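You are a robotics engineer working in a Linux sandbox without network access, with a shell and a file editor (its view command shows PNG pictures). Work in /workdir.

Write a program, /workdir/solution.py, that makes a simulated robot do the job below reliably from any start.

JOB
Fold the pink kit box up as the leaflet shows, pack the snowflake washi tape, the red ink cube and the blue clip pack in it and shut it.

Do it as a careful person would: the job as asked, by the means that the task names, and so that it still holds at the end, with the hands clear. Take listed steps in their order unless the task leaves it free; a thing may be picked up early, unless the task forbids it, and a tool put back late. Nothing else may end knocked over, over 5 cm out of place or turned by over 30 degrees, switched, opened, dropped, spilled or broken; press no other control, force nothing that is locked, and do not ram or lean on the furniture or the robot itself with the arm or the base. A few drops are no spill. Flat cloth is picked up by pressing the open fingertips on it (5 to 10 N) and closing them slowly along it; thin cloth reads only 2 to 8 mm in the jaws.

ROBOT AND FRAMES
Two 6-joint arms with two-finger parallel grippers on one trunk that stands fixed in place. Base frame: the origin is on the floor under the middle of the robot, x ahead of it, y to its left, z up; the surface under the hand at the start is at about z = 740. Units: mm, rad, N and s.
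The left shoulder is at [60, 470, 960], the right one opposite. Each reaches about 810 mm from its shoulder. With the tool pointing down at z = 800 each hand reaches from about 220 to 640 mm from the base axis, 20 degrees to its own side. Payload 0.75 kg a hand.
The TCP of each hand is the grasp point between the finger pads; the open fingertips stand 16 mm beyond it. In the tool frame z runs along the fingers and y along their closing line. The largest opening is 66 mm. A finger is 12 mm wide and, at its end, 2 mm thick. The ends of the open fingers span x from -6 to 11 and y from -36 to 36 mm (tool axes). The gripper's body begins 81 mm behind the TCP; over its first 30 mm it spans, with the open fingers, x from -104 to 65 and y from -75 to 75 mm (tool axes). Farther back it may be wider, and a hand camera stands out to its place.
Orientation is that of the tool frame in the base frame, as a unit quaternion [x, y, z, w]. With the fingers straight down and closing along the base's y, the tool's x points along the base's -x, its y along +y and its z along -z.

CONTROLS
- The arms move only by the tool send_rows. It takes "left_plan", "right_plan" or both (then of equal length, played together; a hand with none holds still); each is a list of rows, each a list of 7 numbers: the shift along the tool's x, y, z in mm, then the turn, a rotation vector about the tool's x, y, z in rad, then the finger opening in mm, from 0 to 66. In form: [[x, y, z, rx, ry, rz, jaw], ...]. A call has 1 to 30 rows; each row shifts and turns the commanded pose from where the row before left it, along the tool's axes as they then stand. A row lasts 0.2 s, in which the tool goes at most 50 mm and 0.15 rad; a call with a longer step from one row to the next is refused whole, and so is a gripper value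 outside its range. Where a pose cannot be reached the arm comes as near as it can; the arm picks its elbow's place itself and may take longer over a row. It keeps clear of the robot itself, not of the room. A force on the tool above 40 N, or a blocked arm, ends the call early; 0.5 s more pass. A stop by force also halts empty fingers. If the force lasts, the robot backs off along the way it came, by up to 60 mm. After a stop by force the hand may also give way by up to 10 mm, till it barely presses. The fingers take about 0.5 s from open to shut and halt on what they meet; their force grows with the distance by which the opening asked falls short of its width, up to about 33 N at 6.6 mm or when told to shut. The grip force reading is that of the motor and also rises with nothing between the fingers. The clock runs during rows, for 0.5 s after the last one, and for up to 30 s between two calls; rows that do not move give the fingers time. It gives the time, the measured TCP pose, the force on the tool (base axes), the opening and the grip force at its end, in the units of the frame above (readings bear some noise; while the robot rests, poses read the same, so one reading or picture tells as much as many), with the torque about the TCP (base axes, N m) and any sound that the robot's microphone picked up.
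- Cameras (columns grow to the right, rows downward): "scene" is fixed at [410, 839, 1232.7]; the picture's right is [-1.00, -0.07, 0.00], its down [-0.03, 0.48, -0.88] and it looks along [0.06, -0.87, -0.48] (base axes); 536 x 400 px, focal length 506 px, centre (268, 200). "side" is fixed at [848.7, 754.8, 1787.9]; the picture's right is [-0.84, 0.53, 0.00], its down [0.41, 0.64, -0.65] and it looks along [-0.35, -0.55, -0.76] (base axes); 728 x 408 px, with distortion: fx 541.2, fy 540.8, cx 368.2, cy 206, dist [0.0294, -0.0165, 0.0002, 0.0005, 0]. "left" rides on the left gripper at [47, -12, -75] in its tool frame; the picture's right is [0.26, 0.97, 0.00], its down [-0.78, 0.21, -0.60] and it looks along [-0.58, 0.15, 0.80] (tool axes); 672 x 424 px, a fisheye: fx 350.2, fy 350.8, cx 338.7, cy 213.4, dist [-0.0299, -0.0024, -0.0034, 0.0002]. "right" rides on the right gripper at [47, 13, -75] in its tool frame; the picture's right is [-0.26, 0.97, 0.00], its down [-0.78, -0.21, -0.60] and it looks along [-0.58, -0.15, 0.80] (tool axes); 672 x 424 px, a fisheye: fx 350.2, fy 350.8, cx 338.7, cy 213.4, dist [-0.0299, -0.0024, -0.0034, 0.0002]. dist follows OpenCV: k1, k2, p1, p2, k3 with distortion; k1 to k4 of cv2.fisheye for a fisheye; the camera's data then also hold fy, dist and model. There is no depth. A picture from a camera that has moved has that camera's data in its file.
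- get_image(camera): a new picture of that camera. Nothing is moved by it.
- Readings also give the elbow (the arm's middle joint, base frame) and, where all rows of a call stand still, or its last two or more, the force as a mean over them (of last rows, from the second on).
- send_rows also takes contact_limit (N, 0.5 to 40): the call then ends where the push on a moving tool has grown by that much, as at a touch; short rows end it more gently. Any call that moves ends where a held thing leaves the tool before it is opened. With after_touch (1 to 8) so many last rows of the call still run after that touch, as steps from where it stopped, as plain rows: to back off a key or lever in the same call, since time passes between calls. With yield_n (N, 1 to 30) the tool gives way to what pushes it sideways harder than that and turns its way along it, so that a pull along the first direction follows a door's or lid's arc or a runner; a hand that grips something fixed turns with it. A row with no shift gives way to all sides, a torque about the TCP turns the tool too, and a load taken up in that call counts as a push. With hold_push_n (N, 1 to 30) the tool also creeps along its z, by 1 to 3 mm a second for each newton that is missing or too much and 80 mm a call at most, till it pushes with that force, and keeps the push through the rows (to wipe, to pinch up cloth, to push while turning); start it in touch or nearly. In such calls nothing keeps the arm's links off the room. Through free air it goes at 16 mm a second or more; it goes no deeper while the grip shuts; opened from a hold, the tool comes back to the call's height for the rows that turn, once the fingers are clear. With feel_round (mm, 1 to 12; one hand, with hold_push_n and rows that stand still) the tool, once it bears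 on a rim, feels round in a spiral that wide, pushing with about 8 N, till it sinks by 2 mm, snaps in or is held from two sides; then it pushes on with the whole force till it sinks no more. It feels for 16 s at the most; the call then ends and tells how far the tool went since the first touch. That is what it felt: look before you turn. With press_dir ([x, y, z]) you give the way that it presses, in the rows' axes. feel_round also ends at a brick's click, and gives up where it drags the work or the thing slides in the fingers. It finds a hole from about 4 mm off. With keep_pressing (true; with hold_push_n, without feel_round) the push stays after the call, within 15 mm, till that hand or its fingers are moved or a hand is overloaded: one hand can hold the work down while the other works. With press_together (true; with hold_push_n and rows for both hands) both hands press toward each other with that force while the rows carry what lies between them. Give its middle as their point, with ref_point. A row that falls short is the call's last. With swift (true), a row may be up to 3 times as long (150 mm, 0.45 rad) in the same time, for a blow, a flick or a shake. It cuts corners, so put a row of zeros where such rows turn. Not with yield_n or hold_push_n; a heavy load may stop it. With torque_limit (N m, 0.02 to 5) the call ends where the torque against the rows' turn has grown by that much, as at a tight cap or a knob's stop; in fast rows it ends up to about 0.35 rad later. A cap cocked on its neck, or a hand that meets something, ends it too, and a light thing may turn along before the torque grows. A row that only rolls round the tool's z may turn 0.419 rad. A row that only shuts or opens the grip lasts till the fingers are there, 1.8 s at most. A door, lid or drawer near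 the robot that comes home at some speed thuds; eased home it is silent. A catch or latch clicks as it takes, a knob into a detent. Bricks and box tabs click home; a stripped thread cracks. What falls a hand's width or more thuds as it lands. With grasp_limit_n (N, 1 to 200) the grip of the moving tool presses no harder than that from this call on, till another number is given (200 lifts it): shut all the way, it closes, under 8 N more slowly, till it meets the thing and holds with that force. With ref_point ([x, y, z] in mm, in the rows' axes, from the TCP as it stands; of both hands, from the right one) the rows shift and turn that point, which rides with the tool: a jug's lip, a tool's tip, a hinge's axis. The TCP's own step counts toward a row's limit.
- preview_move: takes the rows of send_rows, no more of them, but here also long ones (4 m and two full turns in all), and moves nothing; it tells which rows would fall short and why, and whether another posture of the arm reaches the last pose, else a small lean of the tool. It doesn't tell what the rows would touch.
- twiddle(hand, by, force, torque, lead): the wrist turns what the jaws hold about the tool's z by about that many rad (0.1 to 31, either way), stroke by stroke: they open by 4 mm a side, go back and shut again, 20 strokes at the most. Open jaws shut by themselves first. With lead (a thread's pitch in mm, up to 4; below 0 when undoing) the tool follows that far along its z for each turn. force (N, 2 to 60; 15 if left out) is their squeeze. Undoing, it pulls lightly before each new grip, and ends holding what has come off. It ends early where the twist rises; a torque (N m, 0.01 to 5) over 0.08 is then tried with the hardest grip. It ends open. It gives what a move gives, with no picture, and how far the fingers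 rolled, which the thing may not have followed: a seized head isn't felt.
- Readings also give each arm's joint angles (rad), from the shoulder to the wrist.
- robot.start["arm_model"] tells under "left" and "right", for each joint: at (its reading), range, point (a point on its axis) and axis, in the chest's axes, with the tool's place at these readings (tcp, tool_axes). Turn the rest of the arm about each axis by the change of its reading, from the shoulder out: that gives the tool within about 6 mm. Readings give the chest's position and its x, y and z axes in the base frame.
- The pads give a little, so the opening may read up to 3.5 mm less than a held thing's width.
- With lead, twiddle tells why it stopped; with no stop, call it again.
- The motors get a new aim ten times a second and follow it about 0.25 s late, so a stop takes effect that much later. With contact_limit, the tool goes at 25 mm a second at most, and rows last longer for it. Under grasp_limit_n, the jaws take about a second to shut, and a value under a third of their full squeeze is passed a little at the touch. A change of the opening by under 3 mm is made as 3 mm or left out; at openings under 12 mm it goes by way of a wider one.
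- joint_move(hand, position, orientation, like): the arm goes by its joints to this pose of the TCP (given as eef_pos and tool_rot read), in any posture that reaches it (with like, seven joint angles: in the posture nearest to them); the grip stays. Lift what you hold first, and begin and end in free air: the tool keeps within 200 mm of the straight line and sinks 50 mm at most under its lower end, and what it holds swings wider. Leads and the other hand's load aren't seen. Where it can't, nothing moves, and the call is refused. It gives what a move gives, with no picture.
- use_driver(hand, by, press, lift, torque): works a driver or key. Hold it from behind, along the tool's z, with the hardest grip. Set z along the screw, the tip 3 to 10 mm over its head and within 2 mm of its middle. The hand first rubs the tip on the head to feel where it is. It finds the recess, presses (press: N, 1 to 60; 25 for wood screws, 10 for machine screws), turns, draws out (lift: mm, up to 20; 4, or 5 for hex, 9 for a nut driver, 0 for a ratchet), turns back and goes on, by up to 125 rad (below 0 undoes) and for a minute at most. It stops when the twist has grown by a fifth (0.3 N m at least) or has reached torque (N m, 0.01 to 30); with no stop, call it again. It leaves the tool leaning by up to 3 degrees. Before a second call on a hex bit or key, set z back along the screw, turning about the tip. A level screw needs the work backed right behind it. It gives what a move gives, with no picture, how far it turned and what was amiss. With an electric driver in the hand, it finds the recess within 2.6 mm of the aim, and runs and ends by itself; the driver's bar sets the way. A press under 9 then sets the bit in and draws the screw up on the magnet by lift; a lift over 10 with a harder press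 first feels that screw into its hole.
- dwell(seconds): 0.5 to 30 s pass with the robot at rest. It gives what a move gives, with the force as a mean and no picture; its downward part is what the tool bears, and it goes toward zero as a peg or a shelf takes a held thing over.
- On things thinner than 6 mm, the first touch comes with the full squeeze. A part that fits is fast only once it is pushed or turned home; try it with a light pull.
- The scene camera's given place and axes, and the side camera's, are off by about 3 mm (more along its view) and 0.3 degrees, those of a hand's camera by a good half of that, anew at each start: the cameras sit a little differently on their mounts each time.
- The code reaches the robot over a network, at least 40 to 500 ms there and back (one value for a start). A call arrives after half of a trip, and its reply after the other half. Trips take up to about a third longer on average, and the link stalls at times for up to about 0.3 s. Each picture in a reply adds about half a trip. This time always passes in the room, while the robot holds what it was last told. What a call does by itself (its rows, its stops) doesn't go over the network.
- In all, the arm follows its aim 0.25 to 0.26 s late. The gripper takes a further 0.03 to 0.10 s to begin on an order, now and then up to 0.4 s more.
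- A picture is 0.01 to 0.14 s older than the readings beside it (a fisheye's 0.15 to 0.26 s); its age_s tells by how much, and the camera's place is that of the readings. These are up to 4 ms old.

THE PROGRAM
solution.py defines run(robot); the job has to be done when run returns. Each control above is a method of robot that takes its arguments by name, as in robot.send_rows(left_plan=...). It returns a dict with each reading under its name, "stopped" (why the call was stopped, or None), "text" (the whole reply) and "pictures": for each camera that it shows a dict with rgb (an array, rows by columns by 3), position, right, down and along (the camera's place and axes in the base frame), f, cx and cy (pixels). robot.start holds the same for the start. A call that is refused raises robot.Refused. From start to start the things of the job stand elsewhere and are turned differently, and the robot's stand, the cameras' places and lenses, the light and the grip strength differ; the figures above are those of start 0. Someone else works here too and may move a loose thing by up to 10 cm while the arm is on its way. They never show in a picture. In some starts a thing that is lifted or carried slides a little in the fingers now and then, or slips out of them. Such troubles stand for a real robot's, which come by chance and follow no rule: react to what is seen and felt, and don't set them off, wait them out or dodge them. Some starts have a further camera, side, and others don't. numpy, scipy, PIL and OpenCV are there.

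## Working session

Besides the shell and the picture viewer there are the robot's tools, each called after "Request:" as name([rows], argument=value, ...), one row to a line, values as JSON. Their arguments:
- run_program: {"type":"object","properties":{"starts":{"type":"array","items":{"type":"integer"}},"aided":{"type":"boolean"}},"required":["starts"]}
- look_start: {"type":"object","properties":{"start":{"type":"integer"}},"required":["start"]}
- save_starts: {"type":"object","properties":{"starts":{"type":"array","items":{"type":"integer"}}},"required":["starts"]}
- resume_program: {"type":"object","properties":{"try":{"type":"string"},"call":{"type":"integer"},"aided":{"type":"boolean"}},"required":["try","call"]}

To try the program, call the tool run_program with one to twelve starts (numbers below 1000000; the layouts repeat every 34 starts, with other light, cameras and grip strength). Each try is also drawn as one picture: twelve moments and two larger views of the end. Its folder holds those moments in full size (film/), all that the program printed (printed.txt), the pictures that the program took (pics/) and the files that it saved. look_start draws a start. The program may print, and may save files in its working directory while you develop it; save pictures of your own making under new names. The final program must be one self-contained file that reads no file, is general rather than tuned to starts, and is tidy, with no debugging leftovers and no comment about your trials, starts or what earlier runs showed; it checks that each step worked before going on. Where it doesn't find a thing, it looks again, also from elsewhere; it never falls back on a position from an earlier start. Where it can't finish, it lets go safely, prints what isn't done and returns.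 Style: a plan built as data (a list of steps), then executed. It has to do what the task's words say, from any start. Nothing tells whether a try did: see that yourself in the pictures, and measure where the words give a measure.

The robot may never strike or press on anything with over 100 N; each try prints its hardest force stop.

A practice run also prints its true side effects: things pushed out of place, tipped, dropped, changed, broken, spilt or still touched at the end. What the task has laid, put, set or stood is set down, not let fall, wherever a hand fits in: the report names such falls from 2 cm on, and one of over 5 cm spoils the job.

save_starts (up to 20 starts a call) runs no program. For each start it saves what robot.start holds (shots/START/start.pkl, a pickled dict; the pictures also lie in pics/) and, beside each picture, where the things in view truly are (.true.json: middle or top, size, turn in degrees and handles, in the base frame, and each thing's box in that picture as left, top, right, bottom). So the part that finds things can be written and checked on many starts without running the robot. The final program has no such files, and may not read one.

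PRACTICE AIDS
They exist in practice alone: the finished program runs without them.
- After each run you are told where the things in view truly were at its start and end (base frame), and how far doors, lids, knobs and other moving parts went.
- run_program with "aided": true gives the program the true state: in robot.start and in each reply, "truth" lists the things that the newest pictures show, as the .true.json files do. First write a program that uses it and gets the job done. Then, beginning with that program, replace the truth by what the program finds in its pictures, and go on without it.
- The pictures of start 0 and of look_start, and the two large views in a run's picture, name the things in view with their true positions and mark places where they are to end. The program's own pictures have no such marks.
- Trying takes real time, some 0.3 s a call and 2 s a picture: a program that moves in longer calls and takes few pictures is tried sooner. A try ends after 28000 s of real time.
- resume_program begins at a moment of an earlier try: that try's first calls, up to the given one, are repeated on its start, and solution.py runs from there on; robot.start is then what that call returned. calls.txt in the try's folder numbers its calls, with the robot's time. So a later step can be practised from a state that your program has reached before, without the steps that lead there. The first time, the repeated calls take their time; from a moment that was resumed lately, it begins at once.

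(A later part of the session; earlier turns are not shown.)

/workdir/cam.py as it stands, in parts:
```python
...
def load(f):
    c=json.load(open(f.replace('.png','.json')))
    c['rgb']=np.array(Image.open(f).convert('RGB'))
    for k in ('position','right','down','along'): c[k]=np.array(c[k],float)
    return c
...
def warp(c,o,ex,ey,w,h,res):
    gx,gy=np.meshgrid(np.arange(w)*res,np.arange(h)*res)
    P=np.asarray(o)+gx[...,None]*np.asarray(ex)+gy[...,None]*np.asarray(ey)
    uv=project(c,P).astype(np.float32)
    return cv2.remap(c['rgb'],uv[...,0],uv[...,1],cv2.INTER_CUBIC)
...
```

```bash
cd /workdir; ls; cat kin.py; cat xlib.py; cat exp4.py
```

```text
cam.py
exp1.py
exp2.py
exp3.py
exp4.py
exp5.py
kin.py
pics
poses.json
ref.npy
runs
sheet.py
shots
solution.py
start0
v
xlib.py
import numpy as np
from scipy.spatial.transform import Rotation as Rot

UPPER, UPPER_BEND, FORE, HAND = 305.8, 0.1962, 300.0, 199.8
SHOULDER = {"left": np.array([60.0, 470.0, 960.0]), "right": np.array([60.0, -470.0, 960.0])}
MIRROR = {"left": -1.0, "right": 1.0}
JOINT_LO = np.array([-3.054, -1.815, 0.035, -3.054, -1.832, -3.054])
JOINT_HI = np.array([3.054, 1.221, 3.106, 3.054, 2.199, 3.054])


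def rx(a):
    c, s = np.cos(a), np.sin(a)
    return np.array([[1, 0, 0], [0, c, -s], [0, s, c]])


def ry(a):
    c, s = np.cos(a), np.sin(a)
    return np.array([[c, 0, s], [0, 1, 0], [-s, 0, c]])


def rz(a):
    c, s = np.cos(a), np.sin(a)
    return np.array([[c, -s, 0], [s, c, 0], [0, 0, 1]])


def forward(hand, q):
    m = MIRROR[hand]
    base = rz(m * q[0])
    elbow = SHOULDER[hand] + base @ ry(q[1] + UPPER_BEND)[:, 2] * UPPER
    fore = base @ ry(q[1] + q[2])
    R = fore @ rz(m * q[3]) @ ry(q[4]) @ rz(m * q[5])
    return elbow + fore[:, 2] * FORE + R[:, 2] * HAND, R


def inverse(hand, p, R, near=None):
    """Joint angles for a tool pose, with the wrist posture nearest to `near`; None if out of reach."""
    m = MIRROR[hand]
    w = p - R[:, 2] * HAND - SHOULDER[hand]
    az, r, d = np.arctan2(w[1], w[0]), np.hypot(w[0], w[1]), np.linalg.norm(w)
    c = (d * d - UPPER ** 2 - FORE ** 2) / (2 * UPPER * FORE)
    if c > 1:
        return None
    bend = np.arccos(c)
    q2 = np.arctan2(r, w[2]) - np.arctan2(FORE * np.sin(bend), UPPER + FORE * c) - UPPER_BEND
    q3 = bend + UPPER_BEND
    M = (rz(az) @ ry(q2 + q3)).T @ R
    q = np.array([m * az, q2, q3, m * np.arctan2(M[1, 2], M[0, 2]), np.arccos(np.clip(M[2, 2], -1, 1)),
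                  m * np.arctan2(M[2, 1], -M[2, 0])])
    flipped = np.r_[q[:3], wrap(q[3] + np.pi), -q[4], wrap(q[5] + np.pi)]
    near = np.zeros(6) if near is None else near
    return q if abs(q[3] - near[3]) <= abs(flipped[3] - near[3]) else flipped


def wrap(a):
    return (a + np.pi) % (2 * np.pi) - np.pi


def jacobian(hand, q):
    """Rows: the TCP's shift (mm) and the tool's turn (rad) for each joint's turn."""
    p, R = forward(hand, q)
    J = np.zeros((6, 6))
    for j in range(6):
        p1, R1 = forward(hand, q + 1e-5 * np.eye(6)[j])
        D = R1 @ R.T
        J[:, j] = np.r_[p1 - p, D[2, 1], D[0, 2], D[1, 0]] / 1e-5
    return J
import pickle
np.set_printoptions(precision=1,suppress=True,linewidth=200)
def rv(R): return Rot.from_matrix(R).as_rotvec()
def mat(v): return Rot.from_rotvec(v).as_matrix()
def unit(v): v=np.array(v,float);return v/np.linalg.norm(v)
def tool(z,y):
    z=unit(z);y=np.array(y,float);y=unit(y-z*(y@z));return np.column_stack([np.cross(y,z),y,z])
LO=np.array([-7,-16,-7,-8,-4,-5.])/1e3;HI=np.array([5,7,10,0,3,5.])/1e3
class Arm:
    def __init__(s,hand,st):
        s.h=hand;s.read(st);s.cp,s.cR=s.p.copy(),s.R.copy();s.jaw=st[hand+'_opening'].__round__();s.jaw=min(66,max(0,s.jaw))
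        s.qd=s.q.copy();s.off=np.zeros(6);s.lo,s.hi=LO.copy(),HI.copy();s.run=np.zeros(6);s.push=np.zeros(3);s.dp,s.dR=s.p.copy(),s.R.copy()
    def read(s,r):
        h=s.h;s.p=np.array(r[h+'_eef_pos']);s.R=Rot.from_quat(r[h+'_tool_rot']).as_matrix();s.q=np.delete(r[h+'_joint angles'],2);s.F=np.array(r[h+'_wrist_force']);s.open=r[h+'_opening']
    def row(s,p,R,jaw,F=None):
        q=inverse(s.h,p,R,s.qd)
        assert q is not None,('reach',s.h,p)
        if (q<JOINT_LO).any() or (q>JOINT_HI).any(): raise RuntimeError(('LIMIT',s.h,q))
        d=q-s.qd
        s.run=np.where(s.run*d>=0,s.run+d,d);s.off=np.where(d>2e-4,s.hi,np.where(d<-2e-4,s.lo,s.off));s.off[3:]=((s.hi+s.lo)/2)[3:]
        s.qd=q;s.dp,s.dR=p,R
        s.push=np.zeros(3) if F is None else np.array(F,float)
        cp,cR=forward(s.h,q+s.off+jacobian(s.h,q)[:3].T@s.push/1000/STIFF)
        r=list(s.cR.T@(cp-s.cp))+list(rv(s.cR.T@cR))+[jaw];s.cp,s.cR=cp,cR;s.jaw=jaw
        return r
    def path(s,way,step=25,turn=.1):
        rows=[]
        for w in way:
            p1,R1=np.array(w[0],float),w[1];jaw=w[2] if len(w)>2 and w[2] is not None else s.jaw
            p0,R0=s.dp,s.dR;v=rv(R0.T@R1);j0=s.jaw;F0=s.push;F1=np.array(w[3],float) if len(w)>3 else np.zeros(3)
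            n=int(max(1,np.ceil(np.linalg.norm(p1-p0)/step),np.ceil(np.linalg.norm(v)/turn)))
            for i in range(1,n+1): rows.append(s.row(p0+(p1-p0)*i/n,R0@mat(v*i/n),jaw,F0+(F1-F0)*i/n))
        return rows
class X:
    def __init__(s,robot):
        s.r=robot;s.A={h:Arm(h,robot.start) for h in('left','right')};s.T={};s.upd(robot.start);s.n=0;s.log=[]
    def upd(s,r):
        for t in r.get('truth',[]): s.T[t['name'].replace('pink kit box ','')]=t
        b=s.T.get('pink kit box')
        if b: s.c=np.array(b['centre'][:2]+[740.]);s.B=rz(np.radians(b['yaw']))
    def P(s,*v): return s.c+s.B@np.array(v,float)
    def V(s,*v): return s.B@np.array(v,float)
    def send(s,plans,**k):
        n=max(len(v) for v in plans.values())
        for h,v in plans.items(): v+= [[0]*6+[s.A[h].jaw]]*(n-len(v))
        for i in range(0,n,30):
            r=s.r.send_rows(**{h+'_plan':v[i:i+30] for h,v in plans.items()},**k);s.n+=1
            for a in s.A.values(): a.read(r)
            s.upd(r)
            s.log.append({h:(a.cp.copy(),a.cR.copy(),a.p.copy(),a.R.copy(),a.q.copy(),np.r_[r.get(h+'_mean force',a.F),r[h+'_wrist_torque']]) for h,a in s.A.items()})
            if r['stopped']:
                print('STOP',r['stopped'])
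                if 'commanded pose is now the measured' in r['text']:
                    for h in plans: a=s.A[h];a.cp,a.cR=a.p.copy(),a.R.copy()
        s.last=r
    def go(s,h,*way,step=25,turn=.1,**k): s.send({h:s.A[h].path(way,step,turn)},**k)
    def learn(s,h):
        a=s.A[h];e=inverse(h,a.cp,a.cR,a.qd)-inverse(h,a.p,a.R,a.qd)
        for j in range(3):
            if a.run[j]>.008: a.hi[j]=e[j]
            if a.run[j]<-.008: a.lo[j]=e[j]
        d=.5*(e-(a.lo+a.hi)/2)[3:];a.lo[3:]+=d;a.hi[3:]+=d
    def calib(s,h,p,R):
        a=s.A[h];q=inverse(h,np.array(p,float),R,a.qd);s.go(h,(p,R))
        for sg in(1,-1,1,-1):
            s.go(h,forward(h,q+sg*np.array([.02,-.025,-.015,0,0,0])),step=6);s.learn(h)
        print(h,'band',a.lo*1e3,a.hi*1e3)
    def both(s,l,r,step=25,turn=.1): s.send({'left':s.A['left'].path(l,step,turn),'right':s.A['right'].path(r,step,turn)})
    def pic(s,*cams):
        for c in cams: s.upd(s.r.get_image(camera=c));s.n+=1
    def wait(s,t): s.upd(s.r.dwell(seconds=t));s.n+=1
    def show(s,tag,h=None,tip=(0,0,16)):
        b=s.T['pink kit box']
        o=f"[{s.n}] {tag} box {b['centre'][0]:.0f},{b['centre'][1]:.0f},{b['centre'][2]-740:.0f} y{b['yaw']:.0f} t{b['tilt']} "+' '.join(f"{''.join(w[0] for w in n.split())}{'' if n!='lid flap' else 'lap'}={t['now']:.0f}" for n,t in s.T.items() if 'now' in t and abs(t['now'])>.5)
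        if h:
            a=s.A[h];o+=f" | tip {s.B.T@(a.p+a.R@np.array(tip)-s.c)} F {s.B.T@a.F} o{a.open}"
        print(o)
    def settle(s,h,tol=.7,n=5,tip=(0,0,16)):
        a=s.A[h];tip=np.array(tip,float)
        for i in range(n):
            e=a.dp+a.dR@tip-a.p-a.R@tip
            if np.abs(e).max()<tol: break
            dq=np.linalg.solve(jacobian(h,a.q)[:3,:3],e);mid=(LO+HI)[:3]/2
            for j in range(3):
                if abs(dq[j])<.0006: continue
                cur=a.off[j]+dq[j]
                if (cur-mid[j])*dq[j]<0: a.off[j]=mid[j]+np.sign(dq[j])*(HI-LO)[j]*.3
                else: a.off[j]+=dq[j]
            s.cmd(h,a.qd+a.off)
        return e
    def cmd(s,h,q,n=1,**k):
        a=s.A[h];cp,cR=forward(h,q);v=rv(a.cR.T@cR);rows=[]
        for i in range(n): rows.append(list((a.cR@mat(v*i/n)).T@(cp-a.cp)/n)+list(v/n)+[a.jaw])
        a.cp,a.cR=cp,cR;s.send({h:rows},**k)
    def jump(s,h,p,R,jaw=None):
        a=s.A[h];p=np.array(p,float);q=inverse(h,p,R)
        r=s.r.joint_move(hand=h,position=list(p),orientation=list(Rot.from_matrix(R).as_quat()),like=list(np.insert(q,2,0)));s.n+=1
        for b in s.A.values(): b.read(r)
        a.cp,a.cR,a.dp,a.dR,a.qd,a.off=p.copy(),R.copy(),p.copy(),R.copy(),q,np.zeros(6);s.upd(r);s.last=r
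        if jaw is not None and jaw!=a.jaw: a.jaw=jaw;s.send({h:[[0]*6+[jaw]]})
    def ang(s,n): return s.T[n]['now']
    def press(s,h,F,n=3):
        a=s.A[h];tau=jacobian(h,a.q)[:3].T@np.array(F)/1000
        a.off=tau/STIFF;a.off+=(a.lo+a.hi)/2;a.off[:3]+=((a.hi-a.lo)/2*np.clip(tau/.5,-1,1))[:3]
        a.qd=inverse(h,a.p,a.R,a.q);a.dp,a.dR=a.p.copy(),a.R.copy()
        s.cmd(h,a.qd+a.off,n)
    def touch(s,h,tip,step=1.,n=15):
        a=s.A[h];z0=(a.p+a.R@tip)[2];f0=a.F[2];lag=0
        for i in range(n):
            s.go(h,(a.dp-[0,0,step],a.dR));z=(a.p+a.R@tip)[2]
            lag=lag+step-(z0-z) if z0-z<step*.45 else 0
            z0=z
            if lag>=1.5*step and a.F[2]-f0>2.: break
        return z
STIFF=np.array([55,250,180,12,50,10.])
def home(x):
    for h in('left','right'):
        a=x.A[h];x.jump(h,[max(330,a.p[0]),-MIRROR[h]*max(200,abs(a.p[1])),980],ry(np.pi))
def run(robot):
    x=X(robot);L,Rr=x.A['left'],x.A['right']
    Rh=tool(x.V(-np.sin(.15),0,-np.cos(.15)),x.V(0,-1,0))
    if abs(inverse('right',x.P(50,0,3)-Rh[:,2]*16,Rh)[5])>2: Rh=Rh@rz(np.pi)
    hold=lambda z:(x.P(55,0,z)-Rh[:,2]*16,Rh)
    home(x);x.go('right',(*hold(120),0),step=35,turn=.13)
    tip=np.array([0,34,16.])
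    def at(u,z,lean,F=(0,0,0),v=0):
        lean=np.radians(lean);R=tool(x.V(np.sin(lean),0,-np.cos(lean)),x.V(-1,0,-1))
        return x.P(u,v,z)-R@tip,R,66,x.V(*F)
    lean=25
    x.go('left',at(-140,80,lean),step=35,turn=.13);x.calib('left',*at(-140,50,lean)[:2]);x.calib('right',*hold(50))
    x.go('right',hold(12),step=15);x.touch('right',np.array([0,0,16]),2)
    x.press('right',[0,0,-12]);x.show('hold','right')
    for f in (6,10):
        x.go('left',at(-131,25,lean),at(-131,2,lean),step=12)
        z0=x.touch('left',tip,.8)-740;x.show('touch','left',tip)
        x.go('left',at(-133,z0+6,lean),step=3);x.go('left',at(-131,z0+.7,lean),step=2)
        x.go('left',at(-120,z0+.7,lean),step=1.5);x.show(f'edge','left',tip)
        u0=(x.B.T@(L.p+L.R@tip-x.c))[0]
        cs=lambda t:(np.cos(np.radians(t)),np.sin(np.radians(t)))
        arc=lambda t,r,f=0:at(u0+47.5-r*cs(t)[0],z0+.7+r*cs(t)[1],lean,(f*cs(t)[0],0,-f*cs(t)[1]))
        for t0,t1 in((0,8),(8,20),(20,35),(35,50)):
            x.go('left',*[arc(t,47.5,f) for t in np.arange(t0,t1+.1,1)]);x.show(f'lift{t1}','left',tip)
        x.go('left',arc(48,60),step=3);x.show('rel','left',tip)
        if x.ang('left side')>3: break
    x.pic('left')
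    if x.ang('left side')>5:
        lean=45
        x.go('left',arc(5,62),step=10);x.go('left',arc(2,56),arc(3,36),step=5);x.show('under','left',tip)
        for top in(60,90,120,150):
            x.go('left',*[arc(t,36) for t in np.arange(10 if top==60 else 30,top+1,5)],step=8);x.show(f'fold{top}','left',tip)
            x.go('left',*[arc(t,36) for t in np.arange(top-10,10,-10)],step=8);x.show(f'rel','left',tip)
            x.wait(5);x.show('wait')
        x.pic('scene');x.wait(30);x.show('wait')
    pickle.dump(x.log,open('log.pkl','wb'))
```

```bash
cd /workdir; cat cam.py; cat sheet.py; cat exp5.py; ls runs; cat poses.json | head -c 2500
```

```text
import numpy as np, cv2, json
from PIL import Image
def load(f):
    c=json.load(open(f.replace('.png','.json')))
    c['rgb']=np.array(Image.open(f).convert('RGB'))
    for k in ('position','right','down','along'): c[k]=np.array(c[k],float)
    return c
def project(c,P):
    P=np.asarray(P,float); d=P-c['position']
    x=d@c['right'];y=d@c['down'];z=d@c['along']
    fy=c.get('fy',c['f'])
    if c.get('model')=='fisheye':
        r=np.hypot(x,y)+1e-9; th=np.arctan2(r,z); k=c['dist']; t2=th*th
        td=th*(1+k[0]*t2+k[1]*t2**2+k[2]*t2**3+k[3]*t2**4)
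        a=x/r*td;b=y/r*td
    else:
        a=x/z;b=y/z
        if 'dist' in c:
            k1,k2,p1,p2,k3=c['dist'];r2=a*a+b*b;s=1+k1*r2+k2*r2**2+k3*r2**3
            a,b=a*s+2*p1*a*b+p2*(r2+2*a*a),b*s+p1*(r2+2*b*b)+2*p2*a*b
    return np.stack([c['f']*a+c['cx'],fy*b+c['cy']],-1)
def ray(c,uv):
    uv=np.asarray(uv,float)
    a=(uv[...,0]-c['cx'])/c['f'];b=(uv[...,1]-c['cy'])/c.get('fy',c['f'])
    if c.get('model')=='fisheye':
        td=np.hypot(a,b)+1e-9;th=td.copy();k=c['dist']
        for _ in range(12):
            t2=th*th;th=td/(1+k[0]*t2+k[1]*t2**2+k[2]*t2**3+k[3]*t2**4)
        x=a/td*np.sin(th);y=b/td*np.sin(th);z=np.cos(th)
    else:
        x,y=a,b
        if 'dist' in c:
            k1,k2,p1,p2,k3=c['dist']
            for _ in range(8):
                r2=x*x+y*y;s=1+k1*r2+k2*r2**2+k3*r2**3
                x,y=(a-2*p1*x*y-p2*(r2+2*x*x))/s,(b-p1*(r2+2*y*y)-2*p2*x*y)/s
        z=np.ones_like(x)
    d=x[...,None]*c['right']+y[...,None]*c['down']+z[...,None]*c['along']
    return d/np.linalg.norm(d,axis=-1,keepdims=True)
def onplane(c,uv,z):
    d=ray(c,uv);t=(z-c['position'][2])/d[...,2]
    return c['position']+d*t[...,None]
def warp(c,o,ex,ey,w,h,res):
    gx,gy=np.meshgrid(np.arange(w)*res,np.arange(h)*res)
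    P=np.asarray(o)+gx[...,None]*np.asarray(ex)+gy[...,None]*np.asarray(ey)
    uv=project(c,P).astype(np.float32)
    return cv2.remap(c['rgb'],uv[...,0],uv[...,1],cv2.INTER_CUBIC)
def tri(cs,uvs):
    A=np.zeros((3,3));b=np.zeros(3)
    for c,uv in zip(cs,uvs):
        d=ray(c,np.array([uv]))[0];M=np.eye(3)-np.outer(d,d);A+=M;b+=M@c['position']
    return np.linalg.solve(A,b)
import sys,glob,numpy as np
from PIL import Image,ImageDraw
d=sorted(glob.glob('runs/*'))[-1] if len(sys.argv)<2 or sys.argv[1]=='-' else glob.glob(f'runs/{sys.argv[1]}*')[0]
fs=[f for f in sorted(glob.glob(d+'/pics/*.png')) if '/000' not in f]
if len(sys.argv)>2: fs=[f for f in fs if any(k in f.split('/')[-1] for k in sys.argv[2].split(','))]
w,h=(560,353);n=3
W=Image.new('RGB',(w*n,h*((len(fs)+n-1)//n)))
for j,f in enumerate(fs):
    im=Image.open(f).convert('RGB');im.thumbnail((w,h));ImageDraw.Draw(im).text((3,3),f.split('/')[-1],fill=(255,255,0));W.paste(im,((j%n)*w,(j//n)*h))
W.save('v/a.png');print(d,len(fs))
def run(robot):
    x=X(robot);L,Rr=x.A['left'],x.A['right']
    log=pickle.load(open('/workdir/runs/013_start1/log.pkl','rb'))
    for h,a in x.A.items(): a.cp,a.cR=log[-1][h][:2]
    L.lo=np.array([-6.6,-30.6,-16.9,1,-2.4,-4])/1e3;L.hi=np.array([7.3,-6.3,3,9,4.6,6])/1e3;Rr.jaw=0
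    x.pic('scene')
    tip=np.array([0,34,16.]);lean=45;u0=-122.8;z0=-2.6
    def at(u,z,lean,F=(0,0,0),v=0):
        lean=np.radians(lean);R=tool(x.V(np.sin(lean),0,-np.cos(lean)),x.V(-1,0,-1))
        return x.P(u,v,z)-R@tip,R,66,x.V(*F)
    cs=lambda t:(np.cos(np.radians(t)),np.sin(np.radians(t)))
    arc=lambda t,r,f=0:at(u0+47.5-r*cs(t)[0],z0+.7+r*cs(t)[1],lean,(f*cs(t)[1],0,f*cs(t)[0]))
    for top,hold,f in((150,10,0),(150,30,0),(160,1,5),(170,1,10),(170,20,15)):
        x.go('left',*[arc(t,38,f*(t>100)) for t in np.arange(30,top+1,10)],step=10);x.show(f'fold{top}','left',tip)
        x.wait(hold);x.show('held','left',tip)
        if f==10: x.pic('scene','side','right')
        x.go('left',*[arc(t,38) for t in np.arange(top-10,30,-10)],step=10);x.show(f'rel','left',tip)
        x.wait(5);x.show('wait')
003_start0
004_start0
005_start0
006_start0
007_start0
008_start0
009_start0
010_start1
011_start1
012_start1
013_start1
014_start1
{"0": [431.0, 146.0, -0.8901179185171081], "1": [335.0, 33.0, -1.9373154697137058], "2": [395.0, 121.0, -1.5184364492350666], "3": [454.0, 199.0, 0.2617993877991494], "4": [379.0, 106.0, -0.7504915783575618], "5": [327.0, 109.0, -0.8377580409572782], "6": [466.0, 82.0, -0.5759586531581288], "7": [376.0, 136.0, -1.2042771838760873], "8": [445.0, 199.0, 0.0], "9": [387.0, 214.0, -1.7976891295541595], "10": [389.0, 211.0, -1.7453292519943295], "11": [384.0, 164.0, -0.9773843811168246], "12": [406.0, 151.0, -0.6981317007977318], "13": [465.0, 305.0, 2.478367537831948], "14": [406.0, 180.0, -0.4886921905584123], "15": [510.0, 273.0, -0.3141592653589793], "16": [392.0, 213.0, -1.0995574287564276], "17": [330.0, 228.0, -1.2217304763960306], "18": [441.0, 252.0, -1.0995574287564276], "19": [411.0, 219.0, 0.12217304763960307], "20": [377.0, 192.0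, -1.4660765716752369], "21": [405.0, 166.0, -1.5009831567151235], "22": [438.0, 266.0, -1.0297442586766545], "23": [341.0, 197.0, -1.6929693744344996], "24": [441.0, 134.0, 0.0], "25": [371.0, 280.0, -1.5707963267948966], "26": [446.0, 233.0, 0.5585053606381855], "27": [465.0, 80.0, 0.2617993877991494], "28": [410.0, 116.0, -0.5585053606381855], "29": [396.0, 140.0, -0.2792526803190927], "30": [436.0, 112.0, -0.3665191429188092], "31": [326.0, 165.0, -1.4835298641951802], "32": [379.0, 259.0, -1.8500490071139892], "33": [430.0, 293.0, -1.7278759594743862]}
```

View /workdir/start0/pics/000_side.png

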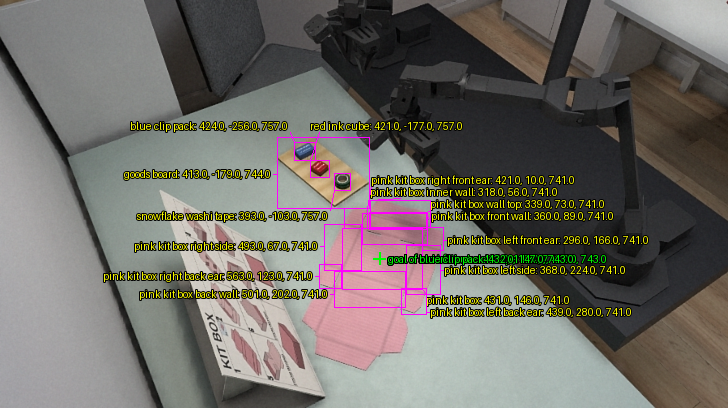

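```bash
cd /workdir; python sheet.py 014; ls runs/014_start1/pics runs/003_start0/pics v; cat runs/014_start1/printed.txt | tail -30
```

```text
runs/014_start1 4
runs/003_start0/pics:
000_left.json
000_left.png
000_right.json
000_right.png
000_scene.json
000_scene.png
000_side.json
000_side.png
002_left.json
002_left.png
004_left.json
004_left.png
007_left.json
007_left.png
009_left.json
009_left.png
012_left.json
012_left.png
015_left.json
015_left.png

runs/014_start1/pics:
100_scene.json
100_scene.png
120_scene.json
120_scene.png
121_side.json
121_side.png
122_right.json
122_right.png

v:
a.png
scene0.png
side0.png
sides0.png
sides1.png
[7] held box 334,26,1 y-111 t0 ls=135 rs=1 lbe=-1 lfe=-1 | tip [-54.2   6.9  19.5] F [-7.8 -3.6  4.1] o65.0
[8] rel box 334,26,1 y-111 t0 ls=80 rs=1 lbe=-1 lfe=-1 | tip [-103.1   -0.9   23.2] F [ 1.2 -0.9  1.1] o66.0
[9] wait box 334,26,1 y-111 t0 ls=80 rs=1 lbe=-1 lfe=-1
[10] fold160 box 334,26,1 y-111 t0 ls=143 rs=1 lbe=-16 lfe=-16 | tip [-50.    4.3  15.4] F [-12.9  -8.6  17.8] o64.7
[11] held box 334,26,1 y-111 t0 ls=147 rs=1 lbe=-28 lfe=-28 | tip [-50.    4.3  15.4] F [-12.9  -8.6  17.8] o64.7
[12] rel box 334,26,1 y-111 t0 ls=84 rs=1 lbe=-10 lfe=-10 | tip [-103.4   -1.2   21.9] F [0.9 0.7 1.3] o66.0
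[13] wait box 334,26,1 y-111 t0 ls=84 rs=1 lbe=-10 lfe=-10
[14] fold170 box 334,26,1 y-111 t0 ls=149 rs=1 lbe=-33 lfe=-33 | tip [-48.2   1.4  12.5] F [-12.8 -11.4  28.1] o64.2
[15] held box 334,26,1 y-111 t0 ls=154 rs=1 lbe=-54 lfe=-54 | tip [-48.2   1.4  12.5] F [-12.8 -11.4  28.1] o64.2
[19] rel box 334,26,1 y-111 t0 ls=89 rs=1 lbe=-26 lfe=-26 | tip [-103.1   -1.8   22.2] F [ 0.1 -0.8  0.7] o66.0
[20] wait box 334,26,1 y-111 t0 ls=89 rs=1 lbe=-26 lfe=-26
Traceback (most recent call last):
  File "solution.py", line 198, in run
    x.go('left',*[arc(t,38,f*(t>100)) for t in np.arange(30,top+1,10)],step=10);x.show(f'fold{top}','left',tip)
    ~~~~^^^^^^^^^^^^^^^^^^^^^^^^^^^^^^^^^^^^^^^^^^^^^^^^^^^^^^^^^^^^^^^^^^^^^^^
  File "solution.py", line 122, in go
    def go(s,h,*way,step=25,turn=.1,**k): s.send({h:s.A[h].path(way,step,turn)},**k)
                                          ~~~~~~^^^^^^^^^^^^^^^^^^^^^^^^^^^^^^^^^^^^
  File "solution.py", line 113, in send
    r=s.r.send_rows(**{h+'_plan':v[i:i+30] for h,v in plans.items()},**k);s.n+=1
Refused: row 9 steps farther than a row can; nothing moved
```

View /workdir/v/a.png

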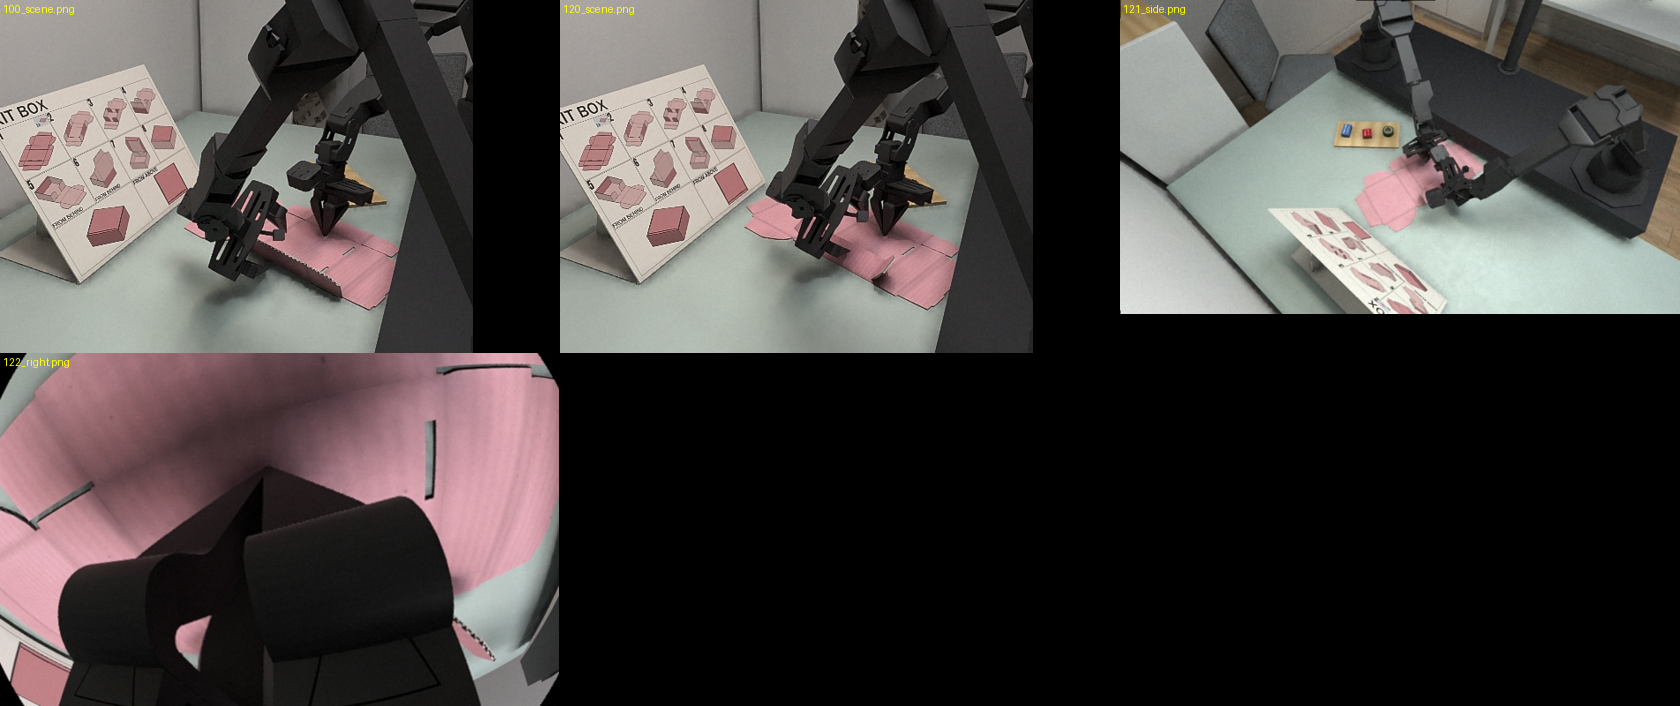

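```bash
cd /workdir; python sheet.py 003; cat shots/0/pics/000_side.true.json | head -c 5000
```

```text
runs/003_start0 6
{"time_s": 0.0, "things": [{"name": "pink kit box", "centre": [431.0, 146.0, 741.0], "size": [153.0, 133.0, 3.0], "yaw": -51.0, "tilt": 0, "foot_top_z": [740.0, 743.0], "box": [342, 228, 422, 289]}, {"name": "snowflake washi tape", "centre": [393.0, -103.0, 757.0], "size": [42.0, 42.0, 19.0], "yaw": 31.0, "tilt": 0, "foot_top_z": [748.0, 767.0], "box": [334, 173, 350, 190]}, {"name": "pink kit box inside", "top": [432.0, 147.0, 743.0], "size": [126.0, 96.0], "yaw": -51.0}, {"name": "red ink cube", "centre": [421.0, -177.0, 757.0], "size": [34.0, 34.0, 19.0], "yaw": -161.0, "tilt": 0, "foot_top_z": [748.0, 767.0], "box": [310, 160, 329, 177]}, {"name": "blue clip pack", "centre": [424.0, -256.0, 757.0], "size": [50.0, 30.0, 19.0], "yaw": -175.0, "tilt": 0, "foot_top_z": [748.0, 767.0], "box": [294, 142, 315, 160]}, {"name": "pink kit box front wall", "centre": [360.0, 89.0, 741.0], "moves": "turns", "axis": [-0.62, 0.78, 0.0], "pivot": [379.0, 104.0, 741.0], "now": -0.0, "shut_open": [90.0, 0.0], "box": [362, 213, 427, 244]}, {"name": "pink kit box wall top", "centre": [339.0, 73.0, 741.0], "moves": "turns", "axis": [-0.62, 0.78, 0.0], "pivot": [342.0, 75.0, 741.0], "now": -0.0, "shut_open": [90.0, 0.0], "box": [369, 212, 426, 229]}, {"name": "pink kit box inner wall", "centre": [318.0, 56.0, 741.0], "handles": [[307.0, 47.0, 741.0]], "moves": "turns", "axis": [-0.62, 0.78, 0.0], "pivot": [337.0, 71.0, 741.0], "now": 0.0, "shut_open": [90.0, 0.0], "box": [370, 200, 430, 227]}, {"name": "pink kit box left front ear", "centre": [296.0, 166.0, 741.0], "handles": [[284.0, 145.0, 741.0]], "moves": "turns", "axis": [-0.62, 0.78, 0.0], "pivot": [319.0, 185.0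, 741.0], "now": -0.0, "shut_open": [90.0, 0.0], "box": [422, 227, 443, 250]}, {"name": "pink kit box left side", "centre": [368.0, 224.0, 741.0], "moves": "turns", "axis": [0.78, 0.62, 0.0], "pivot": [383.0, 205.0, 741.0], "now": -0.0, "shut_open": [90.0, 0.0], "box": [406, 245, 440, 294]}, {"name": "pink kit box right front ear", "centre": [421.0, 10.0, 741.0], "handles": [[400.0, -1.0, 741.0]], "moves": "turns", "axis": [-0.62, 0.78, 0.0], "pivot": [444.0, 27.0, 741.0], "now": -0.0, "shut_open": [90.0, 0.0], "box": [344, 208, 367, 228]}, {"name": "pink kit box right side", "centre": [493.0, 67.0, 741.0], "moves": "turns", "axis": [-0.78, -0.62, 0.0], "pivot": [478.0, 86.0, 741.0], "now": -0.0, "shut_open": [90.0, 0.0], "box": [324, 224, 361, 270]}, {"name": "pink kit box back wall", "centre": [501.0, 202.0, 741.0], "moves": "turns", "axis": [0.62, -0.78, 0.0], "pivot": [483.0, 187.0, 741.0], "now": -0.0, "shut_open": [90.0, 0.0], "box": [334, 271, 405, 307]}, {"name": "pink kit box left back ear", "centre": [439.0, 280.0, 741.0], "handles": [[460.0, 285.0, 741.0]], "moves": "turns", "axis": [0.62, -0.78, 0.0], "pivot": [417.0, 264.0, 741.0], "now": 0.0, "shut_open": [90.0, 0.0], "box": [401, 288, 426, 314]}, {"name": "goods board", "centre": [413.0, -179.0, 744.0], "size": [120.0, 240.0, 8.0], "yaw": -169.0, "tilt": 0, "foot_top_z": [740.0, 748.0], "box": [277, 137, 369, 208]}, {"name": "pink kit box right back ear", "centre": [563.0, 123.0, 741.0], "handles": [[576.0, 139.0, 741.0]], "moves": "turns", "axis": [0.62, -0.78, 0.0], "pivot": [543.0, 106.0, 741.0], "now": 0.0, "shut_open": [90.0, 0.0], "box": [319, 264, 341, 288]}]}
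```

View /workdir/v/a.png

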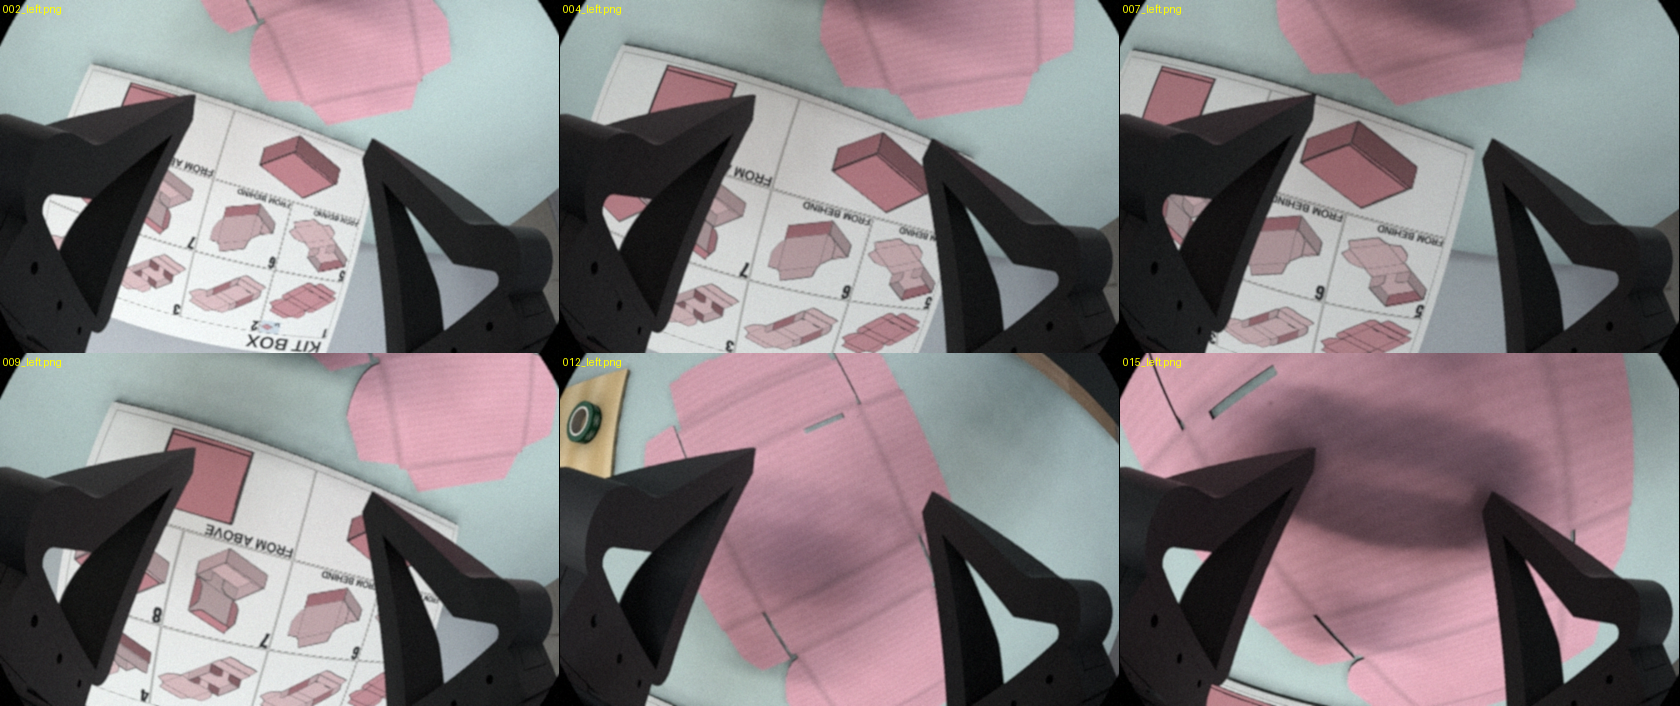

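```bash
cd /workdir; cat > lay.py <<'E'
import json,glob,numpy as np,cv2
from cam import *
def things(s):
    T={}
    for f in glob.glob(f'shots/{s}/pics/*.true.json'):
        for t in json.load(open(f))['things']: T[t['name']]=t
    return T
if __name__=='__main__':
    tiles=[]
    for s in range(0,34):
        c=load(f'shots/{s}/pics/000_side.png')
        im=warp(c,[900,600,740],[0,-1,0],[-1,0,0],275,200,4).copy()
        cv2.putText(im,str(s),(3,14),0,.5,(255,255,0),1)
        px=lambda x,y:(int((600-y)/4),int((900-x)/4))
        for x in(200,400,600): cv2.line(im,px(x,600),px(x,560),(255,0,0))
        cv2.circle(im,px(60,-470),int(680/4),(0,0,255));cv2.line(im,px(900,0),px(860,0),(255,0,0))
        tiles.append(im)
    tiles+=[tiles[0]*0]*2
    Image.fromarray(np.vstack([np.hstack(tiles[i*6:i*6+6]) for i in range(6)])).save('v/a.png')
    print(sorted(set(k for s in range(34) for k in things(s))))
E
python lay.py
```

```text
['blue clip pack', 'goods board', 'pink kit box', 'pink kit box back wall', 'pink kit box front wall', 'pink kit box inner wall', 'pink kit box inside', 'pink kit box left back ear', 'pink kit box left front ear', 'pink kit box left lid wing', 'pink kit box left side', 'pink kit box lid', 'pink kit box lid flap', 'pink kit box right back ear', 'pink kit box right front ear', 'pink kit box right lid wing', 'pink kit box right side', 'pink kit box wall top', 'red ink cube', 'snowflake washi tape']
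```

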